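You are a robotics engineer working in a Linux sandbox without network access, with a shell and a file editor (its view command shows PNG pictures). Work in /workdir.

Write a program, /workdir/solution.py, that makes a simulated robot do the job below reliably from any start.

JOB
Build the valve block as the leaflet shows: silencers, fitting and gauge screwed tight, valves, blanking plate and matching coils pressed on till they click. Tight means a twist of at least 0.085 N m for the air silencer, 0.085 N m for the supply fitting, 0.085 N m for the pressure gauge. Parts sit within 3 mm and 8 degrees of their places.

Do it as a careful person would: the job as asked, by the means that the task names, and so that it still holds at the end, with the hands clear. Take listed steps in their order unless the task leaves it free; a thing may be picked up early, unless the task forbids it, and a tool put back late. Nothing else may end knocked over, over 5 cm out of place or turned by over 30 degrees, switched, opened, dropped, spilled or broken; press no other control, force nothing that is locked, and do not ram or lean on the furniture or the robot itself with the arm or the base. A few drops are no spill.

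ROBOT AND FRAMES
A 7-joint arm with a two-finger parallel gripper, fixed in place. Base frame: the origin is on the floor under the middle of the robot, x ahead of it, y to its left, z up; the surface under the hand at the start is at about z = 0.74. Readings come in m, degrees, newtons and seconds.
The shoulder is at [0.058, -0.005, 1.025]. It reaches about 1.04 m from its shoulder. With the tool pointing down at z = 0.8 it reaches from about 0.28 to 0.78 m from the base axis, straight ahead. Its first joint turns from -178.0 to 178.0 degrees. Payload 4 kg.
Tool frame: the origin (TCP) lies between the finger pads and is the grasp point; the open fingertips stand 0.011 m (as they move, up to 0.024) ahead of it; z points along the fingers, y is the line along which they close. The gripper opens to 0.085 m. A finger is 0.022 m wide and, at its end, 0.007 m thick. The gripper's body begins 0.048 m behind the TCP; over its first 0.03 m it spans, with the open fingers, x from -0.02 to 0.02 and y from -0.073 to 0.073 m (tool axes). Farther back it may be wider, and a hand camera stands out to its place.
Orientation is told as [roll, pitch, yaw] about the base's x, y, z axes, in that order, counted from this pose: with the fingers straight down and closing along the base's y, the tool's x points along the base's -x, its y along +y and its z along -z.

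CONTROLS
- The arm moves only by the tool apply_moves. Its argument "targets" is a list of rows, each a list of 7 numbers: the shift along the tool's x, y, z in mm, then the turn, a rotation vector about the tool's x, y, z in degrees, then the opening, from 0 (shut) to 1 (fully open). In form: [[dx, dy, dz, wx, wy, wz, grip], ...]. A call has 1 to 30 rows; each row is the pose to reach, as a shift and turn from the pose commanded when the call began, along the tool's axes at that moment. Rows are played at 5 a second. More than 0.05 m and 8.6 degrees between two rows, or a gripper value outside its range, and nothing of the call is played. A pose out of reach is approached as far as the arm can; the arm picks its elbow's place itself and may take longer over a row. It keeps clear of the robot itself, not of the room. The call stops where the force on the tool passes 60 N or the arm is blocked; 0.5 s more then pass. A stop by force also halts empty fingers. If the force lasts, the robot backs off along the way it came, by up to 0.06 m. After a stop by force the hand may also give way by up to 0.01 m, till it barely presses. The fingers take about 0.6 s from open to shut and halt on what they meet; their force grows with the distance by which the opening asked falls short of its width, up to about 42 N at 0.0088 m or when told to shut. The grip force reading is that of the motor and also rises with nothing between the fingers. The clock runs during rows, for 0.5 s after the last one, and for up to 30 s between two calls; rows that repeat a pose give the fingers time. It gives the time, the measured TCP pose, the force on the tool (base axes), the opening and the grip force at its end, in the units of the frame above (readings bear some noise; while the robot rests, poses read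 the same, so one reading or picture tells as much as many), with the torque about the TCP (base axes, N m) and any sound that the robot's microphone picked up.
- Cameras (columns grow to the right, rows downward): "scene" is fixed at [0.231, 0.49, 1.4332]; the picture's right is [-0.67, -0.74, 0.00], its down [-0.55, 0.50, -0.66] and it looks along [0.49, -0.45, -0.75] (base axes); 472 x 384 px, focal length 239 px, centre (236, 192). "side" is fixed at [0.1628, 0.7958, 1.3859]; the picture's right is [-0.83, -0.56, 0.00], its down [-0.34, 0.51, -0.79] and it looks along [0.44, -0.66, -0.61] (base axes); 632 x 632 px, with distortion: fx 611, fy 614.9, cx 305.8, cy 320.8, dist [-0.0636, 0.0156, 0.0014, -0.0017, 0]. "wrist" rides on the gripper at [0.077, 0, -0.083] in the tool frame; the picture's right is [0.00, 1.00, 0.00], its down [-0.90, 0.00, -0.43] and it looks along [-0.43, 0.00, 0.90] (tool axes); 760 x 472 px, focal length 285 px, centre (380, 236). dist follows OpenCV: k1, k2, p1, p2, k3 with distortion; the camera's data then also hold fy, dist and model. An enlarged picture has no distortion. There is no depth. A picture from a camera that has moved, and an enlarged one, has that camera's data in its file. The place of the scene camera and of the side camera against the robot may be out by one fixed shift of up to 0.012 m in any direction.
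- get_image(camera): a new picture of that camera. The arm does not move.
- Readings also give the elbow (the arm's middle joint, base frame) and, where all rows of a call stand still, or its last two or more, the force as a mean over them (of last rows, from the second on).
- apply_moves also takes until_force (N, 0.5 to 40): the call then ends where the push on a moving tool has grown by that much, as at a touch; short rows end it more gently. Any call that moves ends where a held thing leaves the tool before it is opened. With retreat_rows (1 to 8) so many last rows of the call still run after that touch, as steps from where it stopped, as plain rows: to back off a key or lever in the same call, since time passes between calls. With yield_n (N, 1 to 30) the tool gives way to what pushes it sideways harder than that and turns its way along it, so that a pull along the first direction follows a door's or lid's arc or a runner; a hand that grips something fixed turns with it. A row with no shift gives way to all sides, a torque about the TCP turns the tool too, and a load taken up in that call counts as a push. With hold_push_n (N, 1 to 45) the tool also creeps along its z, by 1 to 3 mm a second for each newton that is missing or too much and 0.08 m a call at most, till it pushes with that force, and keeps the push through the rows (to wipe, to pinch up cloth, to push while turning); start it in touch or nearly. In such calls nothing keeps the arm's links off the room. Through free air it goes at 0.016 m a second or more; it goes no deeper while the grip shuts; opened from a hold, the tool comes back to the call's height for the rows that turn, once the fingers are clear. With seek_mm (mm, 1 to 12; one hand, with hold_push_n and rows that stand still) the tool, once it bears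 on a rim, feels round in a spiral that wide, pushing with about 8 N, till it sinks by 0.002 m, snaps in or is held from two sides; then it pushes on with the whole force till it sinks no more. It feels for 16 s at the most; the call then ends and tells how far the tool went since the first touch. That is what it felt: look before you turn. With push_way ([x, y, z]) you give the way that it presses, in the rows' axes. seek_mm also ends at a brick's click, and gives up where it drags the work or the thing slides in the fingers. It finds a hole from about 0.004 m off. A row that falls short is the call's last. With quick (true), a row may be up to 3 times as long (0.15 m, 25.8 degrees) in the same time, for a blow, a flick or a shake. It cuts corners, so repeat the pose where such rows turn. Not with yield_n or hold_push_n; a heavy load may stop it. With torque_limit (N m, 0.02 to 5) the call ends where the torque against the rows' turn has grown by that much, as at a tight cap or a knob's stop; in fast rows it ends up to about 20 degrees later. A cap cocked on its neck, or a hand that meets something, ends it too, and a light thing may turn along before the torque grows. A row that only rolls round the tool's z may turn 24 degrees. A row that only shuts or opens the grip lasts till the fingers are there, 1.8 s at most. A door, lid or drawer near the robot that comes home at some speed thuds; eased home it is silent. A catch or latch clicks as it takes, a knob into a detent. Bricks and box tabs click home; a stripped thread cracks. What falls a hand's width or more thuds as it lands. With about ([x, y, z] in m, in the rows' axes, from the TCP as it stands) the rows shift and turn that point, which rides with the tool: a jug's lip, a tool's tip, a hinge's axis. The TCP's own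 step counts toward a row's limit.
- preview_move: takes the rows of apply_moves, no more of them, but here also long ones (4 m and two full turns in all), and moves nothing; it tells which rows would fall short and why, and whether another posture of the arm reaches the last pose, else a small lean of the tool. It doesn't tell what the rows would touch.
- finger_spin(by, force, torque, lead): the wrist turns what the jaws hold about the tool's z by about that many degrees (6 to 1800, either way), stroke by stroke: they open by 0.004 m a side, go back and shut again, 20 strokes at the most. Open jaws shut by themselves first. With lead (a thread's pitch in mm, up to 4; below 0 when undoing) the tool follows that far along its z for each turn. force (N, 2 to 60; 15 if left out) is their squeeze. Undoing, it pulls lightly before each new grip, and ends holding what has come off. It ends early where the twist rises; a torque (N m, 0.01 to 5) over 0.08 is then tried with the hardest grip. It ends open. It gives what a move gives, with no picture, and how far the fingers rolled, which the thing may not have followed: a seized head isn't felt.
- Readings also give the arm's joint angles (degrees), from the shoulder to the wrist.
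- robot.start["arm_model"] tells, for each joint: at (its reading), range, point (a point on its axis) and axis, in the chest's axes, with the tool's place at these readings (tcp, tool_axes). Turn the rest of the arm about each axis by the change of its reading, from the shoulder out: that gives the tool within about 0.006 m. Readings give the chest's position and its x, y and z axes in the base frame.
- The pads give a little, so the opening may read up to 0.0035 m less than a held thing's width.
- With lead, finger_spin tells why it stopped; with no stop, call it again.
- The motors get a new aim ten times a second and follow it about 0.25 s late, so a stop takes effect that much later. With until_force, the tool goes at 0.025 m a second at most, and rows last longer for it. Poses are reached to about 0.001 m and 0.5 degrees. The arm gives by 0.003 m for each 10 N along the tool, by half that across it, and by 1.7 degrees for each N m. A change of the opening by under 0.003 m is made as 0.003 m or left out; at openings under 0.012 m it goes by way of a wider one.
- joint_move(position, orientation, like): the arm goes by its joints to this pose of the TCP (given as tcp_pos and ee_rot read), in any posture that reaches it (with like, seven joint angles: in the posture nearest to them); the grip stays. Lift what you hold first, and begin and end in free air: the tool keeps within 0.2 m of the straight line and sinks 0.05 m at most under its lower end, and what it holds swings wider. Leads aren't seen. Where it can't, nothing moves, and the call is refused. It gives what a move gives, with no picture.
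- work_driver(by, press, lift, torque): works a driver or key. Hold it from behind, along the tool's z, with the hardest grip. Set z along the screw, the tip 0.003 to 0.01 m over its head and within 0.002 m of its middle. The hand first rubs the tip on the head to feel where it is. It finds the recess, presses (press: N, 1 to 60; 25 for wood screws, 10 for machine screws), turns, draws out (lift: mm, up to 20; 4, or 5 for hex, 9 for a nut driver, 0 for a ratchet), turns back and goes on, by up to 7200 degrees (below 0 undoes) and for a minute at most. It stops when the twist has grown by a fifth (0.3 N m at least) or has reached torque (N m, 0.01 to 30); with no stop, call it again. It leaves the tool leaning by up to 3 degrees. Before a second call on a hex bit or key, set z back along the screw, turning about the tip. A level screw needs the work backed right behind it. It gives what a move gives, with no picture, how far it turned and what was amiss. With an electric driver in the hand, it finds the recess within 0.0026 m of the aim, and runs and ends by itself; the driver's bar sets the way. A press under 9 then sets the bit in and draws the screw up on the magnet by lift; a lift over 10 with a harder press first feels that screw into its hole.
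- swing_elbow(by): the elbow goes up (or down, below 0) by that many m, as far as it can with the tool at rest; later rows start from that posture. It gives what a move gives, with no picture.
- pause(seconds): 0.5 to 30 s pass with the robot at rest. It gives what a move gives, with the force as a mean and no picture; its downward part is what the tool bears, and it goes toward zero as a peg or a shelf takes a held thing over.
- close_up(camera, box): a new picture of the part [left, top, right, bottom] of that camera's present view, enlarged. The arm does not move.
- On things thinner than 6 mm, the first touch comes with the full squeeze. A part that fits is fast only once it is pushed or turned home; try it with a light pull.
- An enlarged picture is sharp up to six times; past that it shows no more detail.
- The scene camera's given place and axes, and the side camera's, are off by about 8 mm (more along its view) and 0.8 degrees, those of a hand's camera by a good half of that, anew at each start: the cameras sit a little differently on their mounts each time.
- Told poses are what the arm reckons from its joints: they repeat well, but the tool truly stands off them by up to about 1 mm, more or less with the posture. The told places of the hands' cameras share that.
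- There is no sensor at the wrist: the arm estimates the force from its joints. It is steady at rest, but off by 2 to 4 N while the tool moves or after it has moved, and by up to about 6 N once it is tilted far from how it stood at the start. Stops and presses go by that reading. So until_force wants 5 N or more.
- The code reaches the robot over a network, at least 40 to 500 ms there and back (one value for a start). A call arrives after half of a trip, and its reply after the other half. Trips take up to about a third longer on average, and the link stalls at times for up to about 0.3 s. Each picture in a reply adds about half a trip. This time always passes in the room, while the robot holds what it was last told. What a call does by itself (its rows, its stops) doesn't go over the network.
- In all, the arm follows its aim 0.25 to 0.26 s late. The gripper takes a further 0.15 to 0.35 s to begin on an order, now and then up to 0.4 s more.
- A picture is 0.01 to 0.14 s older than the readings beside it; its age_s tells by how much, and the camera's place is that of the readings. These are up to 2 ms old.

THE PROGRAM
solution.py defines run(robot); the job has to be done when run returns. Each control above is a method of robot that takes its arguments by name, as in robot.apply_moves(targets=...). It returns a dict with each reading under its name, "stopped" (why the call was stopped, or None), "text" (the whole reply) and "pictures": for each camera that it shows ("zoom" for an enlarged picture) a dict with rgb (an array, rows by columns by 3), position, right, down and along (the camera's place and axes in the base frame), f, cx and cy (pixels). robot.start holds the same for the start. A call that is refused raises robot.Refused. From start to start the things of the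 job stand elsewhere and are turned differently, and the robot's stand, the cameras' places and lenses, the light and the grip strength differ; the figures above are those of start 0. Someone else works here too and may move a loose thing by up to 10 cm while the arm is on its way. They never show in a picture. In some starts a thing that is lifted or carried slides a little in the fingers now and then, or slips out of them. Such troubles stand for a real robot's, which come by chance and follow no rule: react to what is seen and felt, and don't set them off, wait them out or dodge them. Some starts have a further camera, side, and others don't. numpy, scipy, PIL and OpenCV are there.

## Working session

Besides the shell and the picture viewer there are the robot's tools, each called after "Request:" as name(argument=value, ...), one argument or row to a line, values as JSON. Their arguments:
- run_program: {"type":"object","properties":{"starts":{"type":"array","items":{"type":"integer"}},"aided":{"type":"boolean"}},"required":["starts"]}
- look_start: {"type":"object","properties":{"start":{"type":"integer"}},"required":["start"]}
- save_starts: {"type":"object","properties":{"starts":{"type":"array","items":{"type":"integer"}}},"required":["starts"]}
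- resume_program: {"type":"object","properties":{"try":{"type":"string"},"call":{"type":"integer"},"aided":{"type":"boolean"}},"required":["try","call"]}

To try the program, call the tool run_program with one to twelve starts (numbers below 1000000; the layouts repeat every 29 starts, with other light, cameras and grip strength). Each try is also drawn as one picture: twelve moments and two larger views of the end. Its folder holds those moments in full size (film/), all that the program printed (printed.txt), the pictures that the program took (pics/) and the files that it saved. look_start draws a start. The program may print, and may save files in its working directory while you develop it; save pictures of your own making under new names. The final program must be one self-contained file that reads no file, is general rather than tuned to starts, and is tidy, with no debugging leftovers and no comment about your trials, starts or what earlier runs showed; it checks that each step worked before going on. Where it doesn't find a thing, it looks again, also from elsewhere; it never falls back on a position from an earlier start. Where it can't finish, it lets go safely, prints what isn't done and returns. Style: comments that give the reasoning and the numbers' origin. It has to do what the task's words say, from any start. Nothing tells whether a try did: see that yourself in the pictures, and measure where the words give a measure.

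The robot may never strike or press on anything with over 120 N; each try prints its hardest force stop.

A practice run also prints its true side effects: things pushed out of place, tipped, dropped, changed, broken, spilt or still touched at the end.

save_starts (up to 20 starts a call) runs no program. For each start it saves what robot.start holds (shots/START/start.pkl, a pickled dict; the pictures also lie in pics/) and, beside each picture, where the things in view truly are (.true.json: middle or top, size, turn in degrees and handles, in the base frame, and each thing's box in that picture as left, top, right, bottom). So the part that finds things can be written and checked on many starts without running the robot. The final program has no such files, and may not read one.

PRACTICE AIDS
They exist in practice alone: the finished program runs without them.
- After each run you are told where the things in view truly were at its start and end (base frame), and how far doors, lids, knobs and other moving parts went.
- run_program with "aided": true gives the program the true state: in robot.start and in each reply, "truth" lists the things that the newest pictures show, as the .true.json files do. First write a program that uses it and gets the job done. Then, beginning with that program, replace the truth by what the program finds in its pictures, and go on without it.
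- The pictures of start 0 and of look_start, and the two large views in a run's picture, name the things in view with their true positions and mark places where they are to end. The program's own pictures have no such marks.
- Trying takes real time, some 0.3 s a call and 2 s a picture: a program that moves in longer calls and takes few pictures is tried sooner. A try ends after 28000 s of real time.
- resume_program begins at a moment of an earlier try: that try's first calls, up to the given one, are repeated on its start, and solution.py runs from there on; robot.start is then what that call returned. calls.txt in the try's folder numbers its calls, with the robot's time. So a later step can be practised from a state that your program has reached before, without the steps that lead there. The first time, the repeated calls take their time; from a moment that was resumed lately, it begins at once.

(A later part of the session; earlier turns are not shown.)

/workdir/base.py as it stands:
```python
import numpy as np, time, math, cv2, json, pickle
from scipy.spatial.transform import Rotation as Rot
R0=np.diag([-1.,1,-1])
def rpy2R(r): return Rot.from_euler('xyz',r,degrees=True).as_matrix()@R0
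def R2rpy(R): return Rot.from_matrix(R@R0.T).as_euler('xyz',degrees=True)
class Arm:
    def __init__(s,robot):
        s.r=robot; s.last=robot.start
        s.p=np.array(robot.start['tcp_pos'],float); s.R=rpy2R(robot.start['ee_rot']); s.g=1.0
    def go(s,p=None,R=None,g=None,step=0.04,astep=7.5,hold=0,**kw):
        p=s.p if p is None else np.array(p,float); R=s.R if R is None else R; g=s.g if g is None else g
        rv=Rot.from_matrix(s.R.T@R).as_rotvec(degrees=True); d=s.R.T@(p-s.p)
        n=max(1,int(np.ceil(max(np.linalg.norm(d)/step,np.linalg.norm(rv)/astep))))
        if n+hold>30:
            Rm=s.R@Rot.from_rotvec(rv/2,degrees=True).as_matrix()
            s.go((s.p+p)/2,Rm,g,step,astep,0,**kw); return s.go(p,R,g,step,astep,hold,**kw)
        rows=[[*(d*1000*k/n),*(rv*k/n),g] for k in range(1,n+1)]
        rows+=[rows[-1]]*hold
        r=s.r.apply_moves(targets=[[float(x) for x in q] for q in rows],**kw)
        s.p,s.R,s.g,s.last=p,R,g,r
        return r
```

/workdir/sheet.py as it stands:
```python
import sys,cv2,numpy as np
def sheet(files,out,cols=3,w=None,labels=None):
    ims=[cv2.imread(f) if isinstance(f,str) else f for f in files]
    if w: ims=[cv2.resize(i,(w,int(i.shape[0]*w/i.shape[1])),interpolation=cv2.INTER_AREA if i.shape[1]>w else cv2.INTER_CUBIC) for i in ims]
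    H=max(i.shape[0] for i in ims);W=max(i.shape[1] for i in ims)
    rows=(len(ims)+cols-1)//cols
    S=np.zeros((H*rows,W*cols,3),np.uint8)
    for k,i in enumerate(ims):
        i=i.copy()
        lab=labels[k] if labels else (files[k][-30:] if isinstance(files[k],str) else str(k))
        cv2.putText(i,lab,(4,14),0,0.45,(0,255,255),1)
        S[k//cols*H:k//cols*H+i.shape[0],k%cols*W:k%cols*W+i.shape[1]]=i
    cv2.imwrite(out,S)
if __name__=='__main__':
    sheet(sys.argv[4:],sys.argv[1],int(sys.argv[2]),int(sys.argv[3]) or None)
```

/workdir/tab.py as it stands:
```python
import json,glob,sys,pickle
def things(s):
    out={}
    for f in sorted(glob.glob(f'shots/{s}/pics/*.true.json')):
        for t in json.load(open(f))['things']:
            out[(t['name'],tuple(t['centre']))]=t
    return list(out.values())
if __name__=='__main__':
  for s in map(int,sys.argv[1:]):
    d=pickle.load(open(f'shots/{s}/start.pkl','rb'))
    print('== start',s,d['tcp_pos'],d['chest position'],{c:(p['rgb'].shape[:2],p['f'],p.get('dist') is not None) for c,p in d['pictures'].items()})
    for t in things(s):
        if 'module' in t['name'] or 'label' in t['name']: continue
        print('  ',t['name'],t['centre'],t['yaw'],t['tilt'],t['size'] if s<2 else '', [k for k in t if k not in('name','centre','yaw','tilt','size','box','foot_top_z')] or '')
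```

Request:
run_program(
  starts=[0],
  aided=true,
)

```text
start 0: the program ran to its end; ended at 15 s after 13 calls; force stops 0; side effects: none; picture: runs/004_start0/film.png
truly, at the start (base frame, m): valve manifold middle [0.631, 0.19, 0.756], turned 46.0 degrees; air silencer middle [0.612, 0.355, 0.748], turned -112.0 degrees; air silencer middle [0.648, 0.559, 0.748], turned 143.0 degrees; supply fitting middle [0.548, 0.348, 0.749], turned 96.0 degrees; pressure gauge middle [0.566, 0.559, 0.76], turned -76.0 degrees; blue valve middle [0.743, -0.219, 0.75], turned -105.0 degrees; red valve middle [0.625, -0.168, 0.751], turned -139.0 degrees; yellow valve middle [0.862, -0.08, 0.75], turned 175.0 degrees; blanking plate middle [0.678, -0.022, 0.759], turned -90.0 degrees; blue solenoid coil middle [0.563, -0.062, 0.753], turned -53.0 degrees; red solenoid coil middle [0.536, 0.024, 0.753], turned 11.0 degrees; yellow solenoid coil middle [0.593, 0.022, 0.753], turned 118.0 degrees; red module box middle [0.493, -0.485, 0.753], turned -88.0 degrees; blue module box middle [0.393, -0.485, 0.753], turned -92.0 degrees; label feeder middle [0.664, -0.56, 0.777], turned -90.0 degrees; yellow module box middle [0.493, -0.615, 0.753], turned -94.0 degrees
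truly, at the end (base frame, m): valve manifold middle [0.631, 0.19, 0.756], turned 46.0 degrees; air silencer middle [0.612, 0.355, 0.748], turned -112.0 degrees; air silencer middle [0.648, 0.559, 0.748], turned 143.0 degrees; supply fitting middle [0.548, 0.348, 0.749], turned 96.0 degrees; pressure gauge middle [0.566, 0.559, 0.76], turned -76.0 degrees; blue valve middle [0.743, -0.219, 0.75], turned -105.0 degrees; red valve middle [0.625, -0.168, 0.751], turned -139.0 degrees; yellow valve middle [0.862, -0.08, 0.75], turned 175.0 degrees; blanking plate middle [0.678, -0.022, 0.759], turned -90.0 degrees; blue solenoid coil middle [0.563, -0.062, 0.753], turned -53.0 degrees; red solenoid coil middle [0.536, 0.024, 0.753], turned 11.0 degrees; yellow solenoid coil middle [0.593, 0.022, 0.753], turned 118.0 degrees; valve block leaflet middle [0.867, 0.22, 0.873], turned -90.0 degrees; valve holder middle [0.678, -0.045, 0.747], turned -90.0 degrees
n', 'chest axes', 'truth', 'pictures']) dict_keys([])
taken 1.0371229648590088
dict_keys(['stopped', 'text', 'taken', 'truth', 'pictures'])
1.57 times; it has an f, cx and cy of its own
{'position': array([0.4955, 0.1489, 1.0115]), 'right': array([ 0.0016,  1.    , -0.0022]), 'down': array([6.353e-01, 7.000e-04, 7.722e-01]), 'along': array([ 0.7722, -0.0026, -0.6353]), 'f': 448.6, 'cx': 380.0, 'cy': 214.0, 'age_s': 0.038} (472, 760, 3)
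1.75 times; it has an f, cx and cy of its own
{'position': array([0.5439, 0.1501, 1.1381]), 'right': array([ 0.0011,  1.    , -0.0012]), 'down': array([ 0.7554, -0.    ,  0.6553]), 'along': array([ 0.6553, -0.0016, -0.7554]), 'f': 498.5, 'cx': 380.0, 'cy': 307.7, 'age_s': 0.029} (472, 760, 3)
4.72 times; it has an f, cx and cy of its own
{'position': array([0.5439, 0.1501, 1.1381]), 'right': array([ 0.0011,  1.    , -0.0012]), 'down': array([ 0.7553, -0.    ,  0.6553]), 'along': array([ 0.6553, -0.0017, -0.7553]), 'f': 1345.9, 'cx': 639.6, 'cy': 641.9, 'age_s': 0.029} (472, 760, 3)
4.72 times; it has an f, cx and cy of its own
{'position': array([0.544 , 0.1501, 1.1381]), 'right': array([ 0.0011,  1.    , -0.0012]), 'down': array([ 0.7553, -0.    ,  0.6553]), 'along': array([ 0.6553, -0.0017, -0.7553]), 'f': 1345.9, 'cx': 26.0, 'cy': 641.9, 'age_s': 0.025} (472, 760, 3)
4.72 times; it has an f, cx and cy of its own
{'position': array([0.5439, 0.1501, 1.1381]), 'right': array([ 0.0011,  1.    , -0.0012]), 'down': array([ 0.7554, -0.    ,  0.6553]), 'along': array([ 0.6553, -0.0016, -0.7554]), 'f': 1345.9, 'cx': 639.6, 'cy': 264.3, 'age_s': 0.045} (472, 760, 3)
4.72 times; it has an f, cx and cy of its own
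{'position': array([0.5439, 0.1501, 1.1381]), 'right': array([ 0.0011,  1.    , -0.0012]), 'down': array([ 0.7554, -0.    ,  0.6553]), 'along': array([ 0.6553, -0.0017, -0.7554]), 'f': 1345.9, 'cx': 26.0, 'cy': 264.3, 'age_s': 0.025} (472, 760, 3)
2.21 times; it has an f, cx and cy of its own
{'position': array([0.1628, 0.7958, 1.3859]), 'right': array([-0.831 , -0.5562,  0.    ]), 'down': array([-0.3389,  0.5064, -0.7929]), 'along': array([ 0.441 , -0.6589, -0.6093]), 'f': 1350.9, 'cx': 689.0, 'cy': 431.0, 'age_s': 0.07} (632, 632, 3)
1.92 times; it has an f, cx and cy of its own
{'position': array([0.231 , 0.49  , 1.4332]), 'right': array([-0.6731, -0.7395,  0.    ]), 'down': array([-0.554 ,  0.5042, -0.6625]), 'along': array([ 0.49  , -0.4459, -0.7491]), 'f': 459.5, 'cx': 305.1, 'cy': 176.6, 'age_s': 0.114} (384, 472, 3)
```

```bash
cd /workdir; ls -R runs/004_start0 | head -80; cat runs/004_start0/calls.txt; head -c 6000 runs/004_start0/printed.txt; python3 sheet.py v/a.png 2 0 runs/004_start0/pics/*zoom*.png
```

```text
runs/004_start0:
calls.txt
film
film.png
pics
printed.txt
solution.py

runs/004_start0/film:
00_0s.png
01_0s.png
02_6s.png
03_6s.png
04_6s.png
05_6s.png
06_11s.png
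07_11s.png
08_11s.png
09_11s.png
10_15s.png
11_15s.png

runs/004_start0/pics:
000_scene.json
000_scene.png
000_side.json
000_side.png
000_wrist.json
000_wrist.png
004_wrist.json
004_wrist.png
005_zoom.json
005_zoom.png
007_wrist.json
007_wrist.png
008_zoom.json
008_zoom.png
009_zoom.json
009_zoom.png
011_zoom.json
011_zoom.png
012_zoom.json
012_zoom.png
013_zoom.json
013_zoom.png
014_zoom.json
014_zoom.png
015_zoom.json
015_zoom.png
1 3.8 s apply_moves
2 5.6 s apply_moves
3 6.0 s get_image
4 6.6 s close_up
5 9.3 s apply_moves
6 9.7 s get_image
7 10.4 s close_up
8 11.0 s close_up
9 11.7 s close_up
10 12.3 s close_up
11 13.0 s close_up
12 13.7 s close_up
13 14.3 s close_up
['Refused', 'start']
[{'name': 'valve manifold', 'centre': [0.631, 0.19, 0.756], 'size': [0.26, 0.093, 0.032], 'yaw': 46.0, 'tilt': 0, 'foot_top_z': [0.74, 0.772]}, {'name': 'air silencer', 'centre': [0.612, 0.355, 0.748], 'size': [0.02, 0.017, 0.042], 'yaw': -112.0, 'tilt': 94, 'foot_top_z': [0.739, 0.758]}, {'name': 'air silencer', 'centre': [0.648, 0.559, 0.748], 'size': [0.02, 0.017, 0.042], 'yaw': 143.0, 'tilt': 94, 'foot_top_z': [0.739, 0.758]}, {'name': 'supply fitting', 'centre': [0.548, 0.348, 0.749], 'size': [0.021, 0.018, 0.036], 'yaw': 96.0, 'tilt': 90, 'foot_top_z': [0.74, 0.758]}, {'name': 'pressure gauge', 'centre': [0.566, 0.559, 0.76], 'size': [0.04, 0.04, 0.052], 'yaw': -76.0, 'tilt': 90, 'foot_top_z': [0.74, 0.78]}, {'name': 'blue valve', 'centre': [0.743, -0.219, 0.75], 'size': [0.02, 0.076, 0.065], 'yaw': -105.0, 'tilt': 90, 'foot_top_z': [0.74, 0.76]}, {'name': 'red valve', 'centre': [0.625, -0.168, 0.751], 'size': [0.02, 0.076, 0.065], 'yaw': -139.0, 'tilt': 102, 'foot_top_z': [0.734, 0.768]}, {'name': 'yellow valve', 'centre': [0.862, -0.08, 0.75], 'size': [0.02, 0.076, 0.065], 'yaw':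 175.0, 'tilt': 90, 'foot_top_z': [0.74, 0.76]}, {'name': 'blanking plate', 'centre': [0.678, -0.022, 0.759], 'size': [0.02, 0.076, 0.024], 'yaw': -90.0, 'tilt': 0, 'foot_top_z': [0.747, 0.771]}, {'name': 'blue solenoid coil', 'centre': [0.563, -0.062, 0.753], 'size': [0.025, 0.025, 0.026], 'yaw': -53.0, 'tilt': 0, 'foot_top_z': [0.74, 0.766]}, {'name': 'red solenoid coil', 'centre': [0.536, 0.024, 0.753], 'size': [0.025, 0.025, 0.026], 'yaw': 11.0, 'tilt': 0, 'foot_top_z': [0.74, 0.766]}, {'name': 'yellow solenoid coil', 'centre': [0.593, 0.022, 0.753], 'size': [0.025, 0.025, 0.026], 'yaw': 118.0, 'tilt': 0, 'foot_top_z': [0.74, 0.766]}, {'name': 'red module box', 'centre': [0.493, -0.485, 0.753], 'size': [0.098, 0.048, 0.026], 'yaw': -88.0, 'tilt': 0, 'foot_top_z': [0.74, 0.766]}, {'name': 'blue module box', 'centre': [0.393, -0.485, 0.753], 'size': [0.098, 0.048, 0.026], 'yaw': -92.0, 'tilt': 0, 'foot_top_z': [0.74, 0.766]}, {'name': 'label feeder', 'centre': [0.664, -0.56, 0.777], 'size': [0.12, 0.118, 0.075], 'yaw': -90.0, 'tilt': 0, 'foot_top_z': [0.74, 0.815]}, {'name': 'yellow module box', 'centre': [0.493, -0.615, 0.753], 'size': [0.098, 0.048, 0.026], 'yaw': -94.0, 'tilt': 0, 'foot_top_z': [0.74, 0.766]}]
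t: 5.6
tcp_pos: [0.6002, 0.1494, 0.9702]
ee_rot: [-0.2, -24.9, 0.0]
force: [-0.2, -0.7, 0.3]
moment: [0.03, 0.02, 0.22]
gripper_width: 0.0851
grip_force: 0.0
joint angles: [59.7, 32.8, 61.3, 98.9, -37.1, 42.9, -166.1]
elbow: [0.1849, 0.1962, 1.376]
joints allow a turn about the tool's z of: [30.0, -360.0]
chest position: [-0.0, -0.0001, 1.0248]
chest axes: [[1.0, 0.0, 0.0], [0.0, 1.0, 0.0], [0.0, 0.0, 1.0]]
dict_keys(['stopped', 'text', 't', 'tcp_pos', 'ee_rot', 'force', 'moment', 'gripper_width', 'grip_force', 'joint angles', 'elbow', "joints allow a turn about the tool's z of", 'chest position', 'chest axes', 'truth', 'pictures']) dict_keys([])
taken 1.0371229648590088
dict_keys(['stopped', 'text', 'taken', 'truth', 'pictures'])
1.57 times; it has an f, cx and cy of its own
{'position': array([0.4955, 0.1489, 1.0115]), 'right': array([ 0.0016,  1.    , -0.0022]), 'down': array([6.353e-01, 7.000e-04, 7.722e-01]), 'along': array([ 0.7722, -0.0026, -0.6353]), 'f': 448.6, 'cx': 380.0, 'cy': 214.0, 'age_s': 0.038} (472, 760, 3)
1.75 times; it has an f, cx and cy of its own
{'position': array([0.5439, 0.1501, 1.1381]), 'right': array([ 0.0011,  1.    , -0.0012]), 'down': array([ 0.7554, -0.    ,  0.6553]), 'along': array([ 0.6553, -0.0016, -0.7554]), 'f': 498.5, 'cx': 380.0, 'cy': 307.7, 'age_s': 0.029} (472, 760, 3)
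4.72 times; it has an f, cx and cy of its own
{'position': array([0.5439, 0.1501, 1.1381]), 'right': array([ 0.0011,  1.    , -0.0012]), 'down': array([ 0.7553, -0.    ,  0.6553]), 'along': array([ 0.6553, -0.0017, -0.7553]), 'f': 1345.9, 'cx': 639.6, 'cy': 641.9, 'age_s': 0.029} (472, 760, 3)
4.72 times; it has an f, cx and cy of its own
{'position': array([0.544 , 0.1501, 1.1381]), 'right': array([ 0.0011,  1.    , -0.0012]), 'down': array([ 0.7553, -0.    ,  0.6553]), 'along': array([ 0.6553, -0.0017, -0.7553]), 'f': 1345.9, 'cx': 26.0, 'cy': 641.9, 'age_s': 0.025} (472, 760, 3)
4.72 times; it has an f, cx and cy of its own
{'position': array([0.5439, 0.1501, 1.1381]), 'right': array([ 0.0011,  1.    , -0.0012]), 'down': array([ 0.7554, -0.    ,  0.6553]), 'along': array([ 0.6553, -0.0016, -0.7554]), 'f': 1345.9, 'cx': 639.6, 'cy': 264.3, 'age_s': 0.045} (472, 760, 3)
4.72 times; it has an f, cx and cy of its own
{'position': array([0.5439, 0.1501, 1.1381]), 'right': array([ 0.0011,  1.    , -0.0012]), 'down': array([ 0.7554, -0.    ,  0.6553]), 'along': array([ 0.6553, -0.0017, -0.7554]), 'f': 1345.9, 'cx': 26.0, 'cy': 264.3, 'age_s': 0.025} (472, 760, 3)
2.21 times; it has an f, cx and cy of its own
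{'position': array([0.1628, 0.7958, 1.3859]), 'right': array([-0.831 , -0.5562,  0.    ]), 'down': array([-0.3389,  0.5064, -0.7929]), 'along': array([ 0.441 , -0.6589, -0.6093]), 'f': 1350.9, 'cx': 689.0, 'cy': 431.0, 'age_s': 0.07} (632, 632, 3)
1.92 times; it has an f, cx and cy of its own
{'position': array([0.231 , 0.49  , 1.4332]), 'right': array([-0.6731, -0.7395,  0.    ]), 'down': array([-0.554 ,  0.5042, -0.6625]), 'along': array([ 0.49  , -0.4459, -0.7491]), 'f': 459.5, 'cx': 305.1, 'cy': 176.6, 'age_s': 0.114} (384, 472, 3)
```

View /workdir/v/a.png

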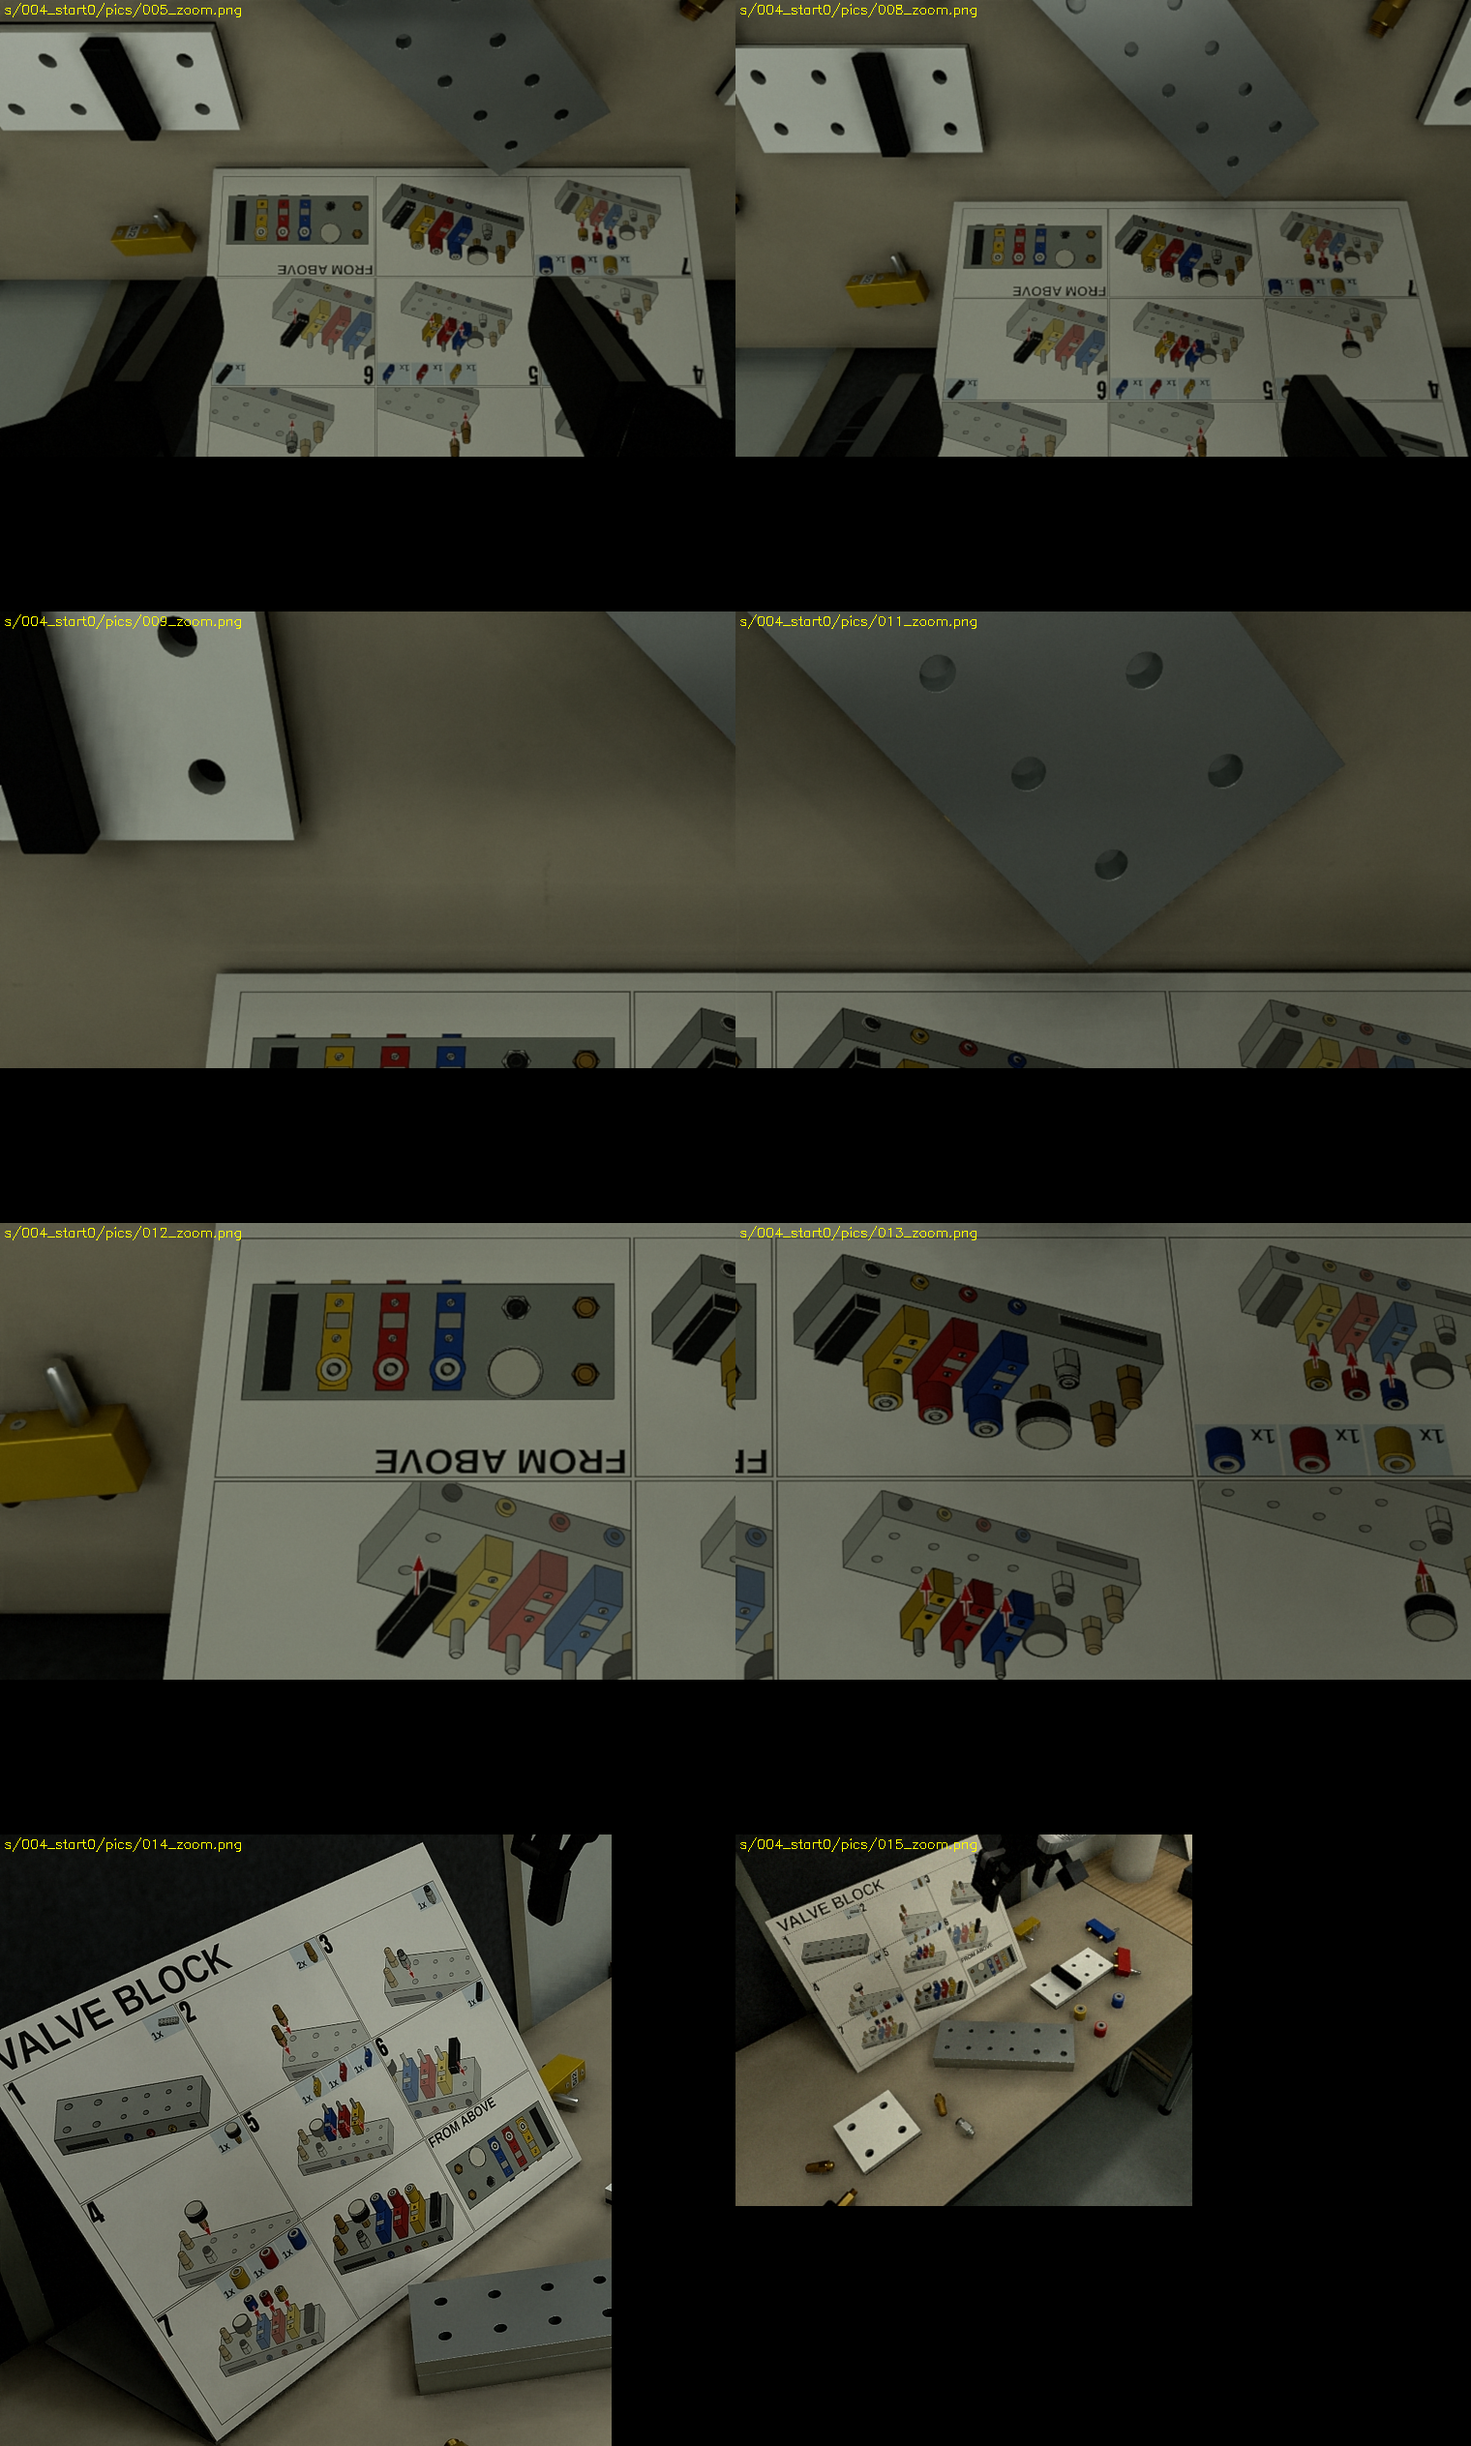

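```bash
cd /workdir
cat >> base.py <<'E'
CAMP=np.array([0.077,0,-0.083]); 
def zoom_at(robot,pic,P,half,cam='wrist'):
    d=np.array(P)-pic['position']; z=d@pic['along']; u=pic['cx']+pic['f']*(d@pic['right'])/z; v=pic['cy']+pic['f']*(d@pic['down'])/z
    h=half*pic['f']/z; H,W=pic['rgb'].shape[:2]; w=h*W/H
    return robot.close_up(camera=cam,box=[int(max(0,u-w)),int(max(0,v-h)),int(min(W,u+w)),int(min(H,v+h))])['pictures']['zoom']
def look_pose(P,dist,yaw,pitch,ang=5):
    R=Rot.from_euler('z',yaw,degrees=True).as_matrix()@rpy2R([0,pitch,0])
    ray=R@np.array([-np.sin(np.radians(ang)),0,np.cos(np.radians(ang))])
    return np.array(P)-ray*dist-R@CAMP,R
E
cat > ex2.py <<'E'
def run(robot):
    a=Arm(robot); T={}
    for t in robot.start['truth']: T.setdefault(t['name'],t)
    log=[]
    for name,half in [('supply fitting',.025),('air silencer',.025),('pressure gauge',.036),('yellow solenoid coil',.025),('yellow valve',.05),('red valve',.05),('blanking plate',.05),('valve manifold',.09)]:
        t=T[name]; P=t['centre']
        for yaw,pitch,ang in [(0,0,0),(50,-15,15),(-50,-15,15)]+([(0,-35,15)] if P[0]<0.6 else []):
            p,R=look_pose(P,0.23 if name!='valve manifold' else .27,yaw,pitch,ang)
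            r=a.go(p,R,hold=2)
            pic=robot.get_image(camera='wrist')['pictures']['wrist']
            z=zoom_at(robot,pic,P,half)
            log.append(dict(name=name,t=t,r={k:v for k,v in r.items() if k not in('truth',)},pic=pic,zoom=z,cmd=(p,R)))
            print(name,np.round(np.array(r['tcp_pos'])-p,4),r['stopped'],r['joint angles'])
    a.go([0.45,0.15,1.0],rpy2R([0,0,90]))
    for k,(g,rot) in enumerate([(1,[0,0,45]),(0.2,[0,0,45]),(1,[0,0,-45]),(0.2,[0,0,-45])]):
        a.go([0.40,0.35,1.0],rpy2R(rot),g,hold=4)
        for cam in ('side','scene'):
            pic=robot.get_image(camera=cam)['pictures'][cam]
            z=zoom_at(robot,pic,a.p+[0,0,.09],.15,cam)
            log.append(dict(name='hand',r=a.last,pic=pic,zoom=z))
    pickle.dump((robot.start,log),open('log.pkl','wb'))
E
cat base.py ex2.py > solution.py
```

```text
(no output)
```

Request:
run_program(
  starts=[14],
  aided=true,
)

```text
start 14: the program crashed; ended at 14 s after 15 calls; force stops 0; side effects: none; picture: runs/005_start14/film.png
truly, at the start (base frame, m): valve manifold middle [0.586, 0.02, 0.756], turned -90.0 degrees; air silencer middle [0.47, 0.154, 0.748], turned 146.0 degrees; air silencer middle [0.423, 0.273, 0.748], turned 148.0 degrees; supply fitting middle [0.392, -0.001, 0.749], turned 96.0 degrees; pressure gauge middle [0.67, 0.31, 0.76], turned 161.0 degrees; blue valve middle [0.469, -0.41, 0.75], turned 119.0 degrees; red valve middle [0.69, -0.359, 0.75], turned 176.0 degrees; yellow valve middle [0.49, -0.179, 0.75], turned 134.0 degrees; blanking plate middle [0.463, 0.035, 0.752], turned -45.0 degrees; blue solenoid coil middle [0.428, -0.089, 0.753], turned -62.0 degrees; red solenoid coil middle [0.445, -0.324, 0.753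], turned -32.0 degrees; yellow solenoid coil middle [0.494, -0.314, 0.753], turned -110.0 degrees; fitting holder middle [0.543, 0.26, 0.747], turned -90.0 degrees; valve block leaflet middle [0.761, 0.048, 0.873], turned -88.0 degrees
truly, at the end (base frame, m): valve manifold middle [0.586, 0.02, 0.756], turned -90.0 degrees; air silencer middle [0.47, 0.154, 0.748], turned 146.0 degrees; air silencer middle [0.423, 0.273, 0.748], turned 148.0 degrees; supply fitting middle [0.392, -0.001, 0.749], turned 96.0 degrees; pressure gauge middle [0.67, 0.31, 0.76], turned 161.0 degrees; blue valve middle [0.469, -0.41, 0.75], turned 119.0 degrees; red valve middle [0.69, -0.359, 0.75], turned 176.0 degrees; yellow valve middle [0.49, -0.179, 0.75], turned 134.0 degrees; blanking plate middle [0.463, 0.035, 0.752], turned -45.0 degrees; blue solenoid coil middle [0.428, -0.089, 0.753], turned -62.0 degrees; red solenoid coil middle [0.445, -0.324, 0.753], turned -32.0 degrees; yellow solenoid coil middle [0.494, -0.314, 0.753], turned -110.0 degrees; valve block leaflet middle [0.761, 0.048, 0.873], turned -88.0 degrees; fitting holder middle [0.543, 0.26, 0.747], turned -90.0 degrees; valve holder middle [0.578, -0.245, 0.747], turned -90.0 degrees
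supply fitting [ 0.0001  0.     -0.0003] None [-16.5, 25.9, -22.4, 106.1, 12.5, 50.5, 168.2]
supply fitting [ 0. -0. -0.] None [-71.5, 53.9, -95.9, 128.9, 58.8, 57.3, 175.4]
supply fitting [-0.0004  0.0003  0.0003] None [-33.0, 23.6, -61.9, 129.1, 50.9, 48.1, 65.6]
supply fitting [0.0293 0.0087 0.0087] None [-44.9, 22.9, -77.4, 145.0, 76.9, 41.9, 57.4]
Traceback (most recent call last):
  File "solution.py", line 41, in run
    z=zoom_at(robot,pic,P,half)
  File "solution.py", line 26, in zoom_at
    return robot.close_up(camera=cam,box=[int(max(0,u-w)),int(max(0,v-h)),int(min(W,u+w)),int(min(H,v+h))])['pictures']['zoom']
           ~~~~~~~~~~~~~~^^^^^^^^^^^^^^^^^^^^^^^^^^^^^^^^^^^^^^^^^^^^^^^^^^^^^^^^^^^^^^^^^^^^^^^^^^^^^^^^^^
Refused: -12 is not a number from 0 to 472
```

```bash
cd /workdir; cat > kin.py <<'E'
def rotm(axis,ang):
    x,y,z=axis; c,s=math.cos(ang),math.sin(ang); C=1-c
    return np.array([[c+x*x*C,x*y*C-z*s,x*z*C+y*s],[y*x*C+z*s,c+y*y*C,y*z*C-x*s],[z*x*C-y*s,z*y*C+x*s,c+z*z*C]])
def rotvec(R): return cv2.Rodrigues(R)[0].ravel()
class Kin:
    def __init__(s,start):
        m=start['arm_model']; o=np.array(start['chest position']); A=np.array(start['chest axes']).T
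        s.q0=np.radians(m['at']); s.lim=np.radians(m['range'])
        s.pt=np.array(m['point'])@A.T+o; s.ax=np.array(m['axis'])@A.T; s.ax/=np.linalg.norm(s.ax,axis=1)[:,None]
        s.p0=A@m['tcp']+o; u,_,v=np.linalg.svd(A@np.array(m['tool_axes']).T); s.R0=u@v
    def fk(s,q):
        R=np.eye(3); t=np.zeros(3); P=np.empty((7,3)); Z=np.empty((7,3))
        for i in range(7):
            P[i]=R@s.pt[i]+t; Z[i]=R@s.ax[i]
            R=R@rotm(s.ax[i],q[i]-s.q0[i]); t=P[i]-R@s.pt[i]
        return R@s.p0+t,R@s.R0,P,Z
    def ik(s,p,R,q,it=60,margin=0.06,rest=None):
        q=np.array(q,float); lo=s.lim[:,0]+margin; hi=s.lim[:,1]-margin
        for k in range(it):
            pp,RR,P,Z=s.fk(q); e=np.r_[p-pp,0.3*rotvec(R@RR.T)]
            if np.abs(e).max()<1e-4 and (rest is None or k>10): return q
            J=np.vstack([np.cross(Z,pp-P).T,0.3*Z.T]); Ji=J.T@np.linalg.inv(J@J.T+1e-4*np.eye(6))
            dq=Ji@e
            if rest is not None and k<it-20:
                z=np.zeros(7); z[2]=-q[2]*0.5; dq+=z-Ji@(J@z)
            dq*=min(1,0.4/(np.abs(dq).max()+1e-9)); q=np.clip(q+dq,lo,hi)
        return None
    def solve(s,p,R):
        az=math.atan2(p[1],p[0]); out=[]
        for j7 in (-2,0,2):
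            for j5,j6 in ((0,1.2),(0,-.8),(1.2,1),(-1.2,1)):
                q=s.ik(p,R,[az,0.6,0,1.3,j5,j6,j7],rest=1)
                if q is not None: out.append(q)
        return min(out,key=lambda q:abs(q[2])*3+abs(q[4])*.5+abs(q[6])*.1) if out else None
E
cat base.py kin.py > t.py; cat >> t.py <<'E'
d=pickle.load(open('shots/0/start.pkl','rb')); K=Kin(d)
for q in ([59.7, 32.8, 61.3, 98.9, -37.1, 42.9, -166.1],[-16.5, 25.9, -22.4, 106.1, 12.5, 50.5, 168.2],[0]*7,[0,45,0,60,0,75,0],[20,45,0,60,0,75,0]):
    p,R,P,Z=K.fk(np.radians(q)); print(p.round(4),R2rpy(R).round(2)); 
print(K.fk(np.zeros(7))[2].round(4),K.fk(np.zeros(7))[3].round(3))
for s in range(1,6):
    d=pickle.load(open(f'shots/{s}/start.pkl','rb')); print(Kin(d).fk(np.zeros(7))[0].round(4),d['arm_model']['range'])
import time;t=time.time();print(np.degrees(K.solve(np.array([.6,.1,.85]),rpy2R([0,0,90]))),time.time()-t)
E
python3 t.py
```

```text
[0.5998 0.1494 0.9699] [ -0.21 -24.82   0.07]
[ 0.4685 -0.001   0.8955] [-0.04  0.1   0.1 ]
[6.0000e-02 1.3000e-03 2.0694e+00] [180.  -0.   0.]
[0.6612 0.0013 0.9314] [  -0.      0.   -179.99]
[0.6245 0.2069 0.9314] [  -0.      0.   -159.99]
[[ 6.0000e-02 -1.0000e-04  8.9640e-01]
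 [ 6.0000e-02 -5.5000e-03  1.0248e+00]
 [ 6.0000e-02 -1.1800e-02  1.2351e+00]
 [ 6.0100e-02 -5.5000e-03  1.4456e+00]
 [ 6.0100e-02  9.0000e-04  1.6540e+00]
 [ 6.0100e-02  1.1000e-03  1.7599e+00]
 [ 6.0000e-02  1.3000e-03  1.9274e+00]] [[ 0.  0.  1.]
 [-0.  1.  0.]
 [-0. -0. -1.]
 [-0.  1. -0.]
 [-0. -0. -1.]
 [-0.  1. -0.]
 [ 0. -0. -1.]]
[6.0200e-02 1.4000e-03 2.0695e+00] [[-175.0, 175.0], [-126.0, 126.0], [-175.0, 175.0], [2.0, 145.0], [-175.0, 175.0], [-117.0, 117.0], [-175.0, 175.0]]
[5.9900e-02 1.4000e-03 2.0693e+00] [[-175.0, 175.0], [-126.0, 126.0], [-175.0, 175.0], [2.0, 145.0], [-175.0, 175.0], [-117.0, 117.0], [-175.0, 175.0]]
[6.0100e-02 1.1000e-03 2.0696e+00] [[-175.0, 175.0], [-126.0, 126.0], [-175.0, 175.0], [2.0, 145.0], [-175.0, 175.0], [-117.0, 117.0], [-175.0, 175.0]]
[6.0100e-02 1.4000e-03 2.0694e+00] [[-175.0, 175.0], [-126.0, 126.0], [-175.0, 175.0], [2.0, 145.0], [-175.0, 175.0], [-117.0, 117.0], [-175.0, 175.0]]
[6.0000e-02 1.5000e-03 2.0694e+00] [[-175.0, 175.0], [-126.0, 126.0], [-175.0, 175.0], [2.0, 145.0], [-175.0, 175.0], [-117.0, 117.0], [-175.0, 175.0]]
[  10.19703726   42.9741727    -0.28248763   80.45367821    0.2312722
   56.57281004 -100.54229739] 0.05943465232849121
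```

```bash
cd /workdir; cat >> kin.py <<'E'
def jm(a,K,p,R,q=None):
    if q is None: q=K.solve(np.array(p),R)
    if q is None: return None
    r=a.r.joint_move(position=[float(x) for x in p],orientation=[float(x) for x in R2rpy(R)],like=[float(x) for x in np.degrees(q)])
    a.p,a.R,a.last=np.array(p,float),R,r
    print('jm',round(r['t'],1),np.round((np.array(r['tcp_pos'])-p)*1000,1),np.round(np.array(r['joint angles'])-np.degrees(q),1),r['stopped'])
    return r
E
cat > ex2.py <<'E'
def run(robot):
    a=Arm(robot); T={}; K=Kin(robot.start)
    for t in robot.start['truth']: T.setdefault(t['name'],t)
    log=[]
    for name,half in [('supply fitting',.025),('air silencer',.025),('pressure gauge',.036),('blue solenoid coil',.025),('yellow valve',.05),('red valve',.05),('blanking plate',.05),('valve manifold',.09),('fitting holder',.06)]:
        t=T[name]; P=t['centre']; az=np.degrees(np.arctan2(P[1],P[0]))
        for yaw,pitch,ang in [(30,0,0),(90,0,25),(90,-25,25),(180,0,0),(180,-20,20),(-90,-25,25),(-30,-20,25)]:
            if name in('valve manifold','pressure gauge') and yaw==180 and pitch: continue
            p,R=look_pose(P,0.24 if name!='valve manifold' else .28,yaw+az,pitch,ang)
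            if p[2]<0.84: p[2]=0.84
            q=K.solve(p,R)
            if q is None: print('no',name,yaw,pitch); continue
            if abs(q[6]-np.radians(a.last['joint angles'][6]))>3.5 or yaw==30: a.go(a.p+[0,0,.1])
            try: r=jm(a,K,p,R,q)
            except robot.Refused as e: print(e); continue
            pic=robot.get_image(camera='wrist')['pictures']['wrist']
            z=zoom_at(robot,pic,P,half)
            log.append(dict(name=name,t=t,r={k:v for k,v in r.items() if k not in('truth',)},pic=pic,zoom=z,cmd=(p,R)))
    a.go(a.p+[0,0,.1])
    for k,(g,rot) in enumerate([(1,[0,0,90]),(0.2,[0,0,90]),(1,[0,0,180]),(0.2,[0,0,180])]):
        jm(a,K,[0.42,0.1,1.0],rpy2R(rot))
        a.go(g=g,hold=4)
        for cam in ('side','scene'):
            pic=robot.get_image(camera=cam)['pictures'][cam]
            z=zoom_at(robot,pic,a.p+[0,0,.09],.15,cam)
            log.append(dict(name='hand',r=a.last,pic=pic,zoom=z))
    pickle.dump((robot.start,log),open('log.pkl','wb'))
E
cat base.py kin.py ex2.py > solution.py
```

```text
(no output)
```

Request:
run_program(
  starts=[14],
  aided=true,
)

```text
start 14: the program ran to its end; ended at 322 s after 194 calls; force stops 0; side effects: none; picture: runs/006_start14/film.png
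truly, at the start (base frame, m): valve manifold middle [0.586, 0.02, 0.756], turned -90.0 degrees; air silencer middle [0.47, 0.154, 0.748], turned 146.0 degrees; air silencer middle [0.423, 0.273, 0.748], turned 148.0 degrees; supply fitting middle [0.392, -0.001, 0.749], turned 96.0 degrees; pressure gauge middle [0.67, 0.31, 0.76], turned 161.0 degrees; blue valve middle [0.469, -0.41, 0.75], turned 119.0 degrees; red valve middle [0.69, -0.359, 0.75], turned 176.0 degrees; yellow valve middle [0.49, -0.179, 0.75], turned 134.0 degrees; blanking plate middle [0.463, 0.035, 0.752], turned -45.0 degrees; blue solenoid coil middle [0.428, -0.089, 0.753], turned -62.0 degrees; red solenoid coil middle [0.445, -0.324, 0.753], turned -32.0 degrees; yellow solenoid coil middle [0.494, -0.314, 0.753], turned -110.0 degrees; fitting holder middle [0.543, 0.26, 0.747], turned -90.0 degrees; valve block leaflet middle [0.761, 0.048, 0.873], turned -88.0 degrees
truly, at the end (base frame, m): valve manifold middle [0.586, 0.02, 0.756], turned -90.0 degrees; air silencer middle [0.47, 0.154, 0.748], turned 146.0 degrees; air silencer middle [0.423, 0.273, 0.748], turned 148.0 degrees; supply fitting middle [0.392, -0.001, 0.749], turned 96.0 degrees; pressure gauge middle [0.67, 0.31, 0.76], turned 161.0 degrees; blue valve middle [0.469, -0.41, 0.75], turned 119.0 degrees; red valve middle [0.69, -0.359, 0.75], turned 176.0 degrees; yellow valve middle [0.49, -0.179, 0.75], turned 134.0 degrees; blanking plate middle [0.463, 0.035, 0.752], turned -45.0 degrees; blue solenoid coil middle [0.428, -0.089, 0.753], turned -62.0 degrees; red solenoid coil middle [0.445, -0.324, 0.753], turned -32.0 degrees; yellow solenoid coil middle [0.494, -0.314, 0.753], turned -110.0 degrees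; fitting holder middle [0.543, 0.26, 0.747], turned -90.0 degrees; valve block leaflet middle [0.771, 0.02, 0.873], turned -90.0 degrees
 -0.   0.3  0.1 -0.3 -0.1  0.1] None
jm 126.5 [-0.4 -0.   0.2] [-0.5 -0.  -0.6  0.   0.2  0.1 -0.4] None
jm 129.8 [-0.3 -0.   0.1] [-1.3  0.1 -2.  -0.1  1.1  0.7 -1.4] None
jm 145.6 [ 0.6  0.1 -0.2] [ 0.3  0.   0.2  0.1  0.1 -0.1  0. ] None
jm 150.0 [ 0.2 -0.1  0.4] [ 1.   0.   1.6 -0.1 -1.3  0.2  1.3] None
jm 152.7 [ 0.1 -0.6  0. ] [ 0.5  0.   1.  -0.  -0.6  0.2  0.4] None
jm 156.4 [-0.5  0.1 -0.1] [-0.7  0.1 -1.  -0.1  0.6  0.1 -0.4] None
jm 159.6 [ 0.2 -0.1 -0.8] [ 0.2 -0.2  0.6  0.3 -0.5 -0.4  0.5] None
jm 163.1 [-0.6  0.   0.1] [-0.3 -0.1 -0.5  0.1  0.2 -0.  -0.2] None
jm 166.8 [-0.3  0.3 -0.1] [-1.4  0.  -1.7 -0.1  0.9  0.4 -0.7] None
no red valve 30 0
no red valve 90 0
no red valve 90 -25
jm 173.2 [ 0.2 -0.2  0.1] [ 0.4 -0.2  1.3  0.3 -1.2 -0.3  0.6] None
no red valve 180 -20
no red valve -90 -25
jm 181.0 [-0.  -0.2 -0. ] [ 0.2 -0.1  0.1  0.2  0.4 -0.2 -0.6] None
jm 198.0 [ 0.  -0.1  0.2] [ 0.2  0.   0.3 -0.1 -0.1  0.1 -0.1] None
jm 202.4 [-0.2 -0.1  0.5] [ 0.4 -0.1  0.8  0.1 -0.6 -0.1  0.7] None
jm 205.4 [-0.3 -0.3 -0.2] [-0.1  0.1 -0.2 -0.1  0.2  0.  -0.2] None
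jm 208.7 [0.1 0.4 0.4] [-1.8  0.2 -2.3 -0.4  0.8  0.5 -0.9] None
jm 211.6 [ 0.2  0.1 -0.4] [-0.6  0.1 -1.  -0.1  0.7  0.1 -0.5] None
jm 214.9 [0.1 0.  0. ] [-0.5  0.  -0.7 -0.1  0.2  0.3  0. ] None
jm 218.3 [ 0.1 -0.4 -0.5] [ 0.1  0.   0.2  0.2  0.4 -0.4 -0.1] None
jm 233.9 [-0.2 -0.1  0.5] [ 1.5 -0.1  3.2 -0.1 -2.1  0.3  1.1] None
jm 238.3 [ 0.4 -0.2  0.5] [-0.3  0.1 -0.3 -0.2 -0.1  0.2 -0.1] None
jm 240.8 [ 0.1 -0.6  0.1] [ 0.3 -0.   0.6 -0.2 -0.2  0.2  0.2] None
jm 244.6 [-0.3  0.1  0.2] [-1.1 -0.  -1.7  0.   0.7  0.  -0.5] None
jm 248.5 [-0.3 -0.2 -0.1] [-0.2 -0.  -0.2  0.1  0.2  0.1 -0.2] None
jm 252.3 [ 0.  -0.3 -0.1] [-2.3  0.1 -2.9 -0.1  1.7  0.5 -1.6] None
jm 268.4 [-0.3  0.3  0.4] [ 1.4 -0.   3.2 -0.2 -2.5  0.3  1.3] None
jm 272.6 [-0.4 -0.4 -0.3] [-0.3 -0.1 -0.3  0.1  0.1 -0.1  0.1] None
jm 275.2 [0.3 0.  0.1] [ 0.2 -0.1  0.4  0.2 -0.3 -0.1  0.1] None
jm 279.1 [ 0.1  0.6 -0.1] [-0.8  0.  -1.2 -0.1  0.8 -0.  -0.4] None
jm 283.3 [ 0.  -0.1  0. ] [-0.1 -0.6  0.1  1.3 -0.1 -0.9 -0.1] None
jm 287.2 [-0.3 -0.1  0.3] [-1.  -0.2 -2.1  0.4  1.7  0.  -1.1] None
jm 291.0 [-0.  -0.2 -0.4] [-1.5 -0.1 -2.1  0.2  2.4  0.1 -2.3] None
jm 304.4 [-0.5 -0.1  0. ] [ 0.4 -0.   0.5  0.  -0.1  0.1 -0. ] None
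jm 307.2 [-0.4 -0.2  0. ] [ 0.4 -0.   0.5  0.  -0.1  0.1  0.1] None
jm 315.4 [0.5 0.  0.3] [-1.8  0.1 -2.1 -0.2  0.4  0.1 -0.6] None
jm 318.7 [0.5 0.  0.3] [-1.8  0.1 -2.1 -0.2  0.4  0.1 -0.6] None
```

```bash
cd /workdir; ls runs; ls runs/006*
```

```text
002_start1
004_start0
005_start14
006_start14
calls.txt
film
film.png
log.pkl
pics
printed.txt
solution.py
```

```bash
cd /workdir; cat > t.py <<'E'
import pickle,cv2,numpy as np
from sheet import sheet
st,log=pickle.load(open('runs/006_start14/log.pkl','rb'))
def g(im): return (255*(im[:,:,::-1]/255.)**0.7).astype(np.uint8)
for k,names in enumerate([('supply fitting','air silencer'),('pressure gauge','blue solenoid coil'),('yellow valve','red valve','blanking plate'),('valve manifold','fitting holder')]):
    L=[(i,l) for i,l in enumerate(log) if l['name'] in names]
    sheet([g(l['zoom']['rgb'])[:,110:650] if k<3 else g(l['zoom']['rgb']) for i,l in L],f'v/p{k}.png',4,420 if k<3 else 480,[str(i) for i,l in L])
sheet([g(l['zoom']['rgb']) for l in log if l['name']=='hand'][::2],'v/h.png',4,470)
E
python3 t.py; ls runs/006_start14/film; python3 sheet.py v/a.png 3 600 runs/006_start14/film/{00,03,05,08,09,11}*
```

```text
00_0s.png
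01_31s.png
02_60s.png
03_84s.png
04_109s.png
05_130s.png
06_156s.png
07_198s.png
08_234s.png
09_283s.png
10_310s.png
11_322s.png
```

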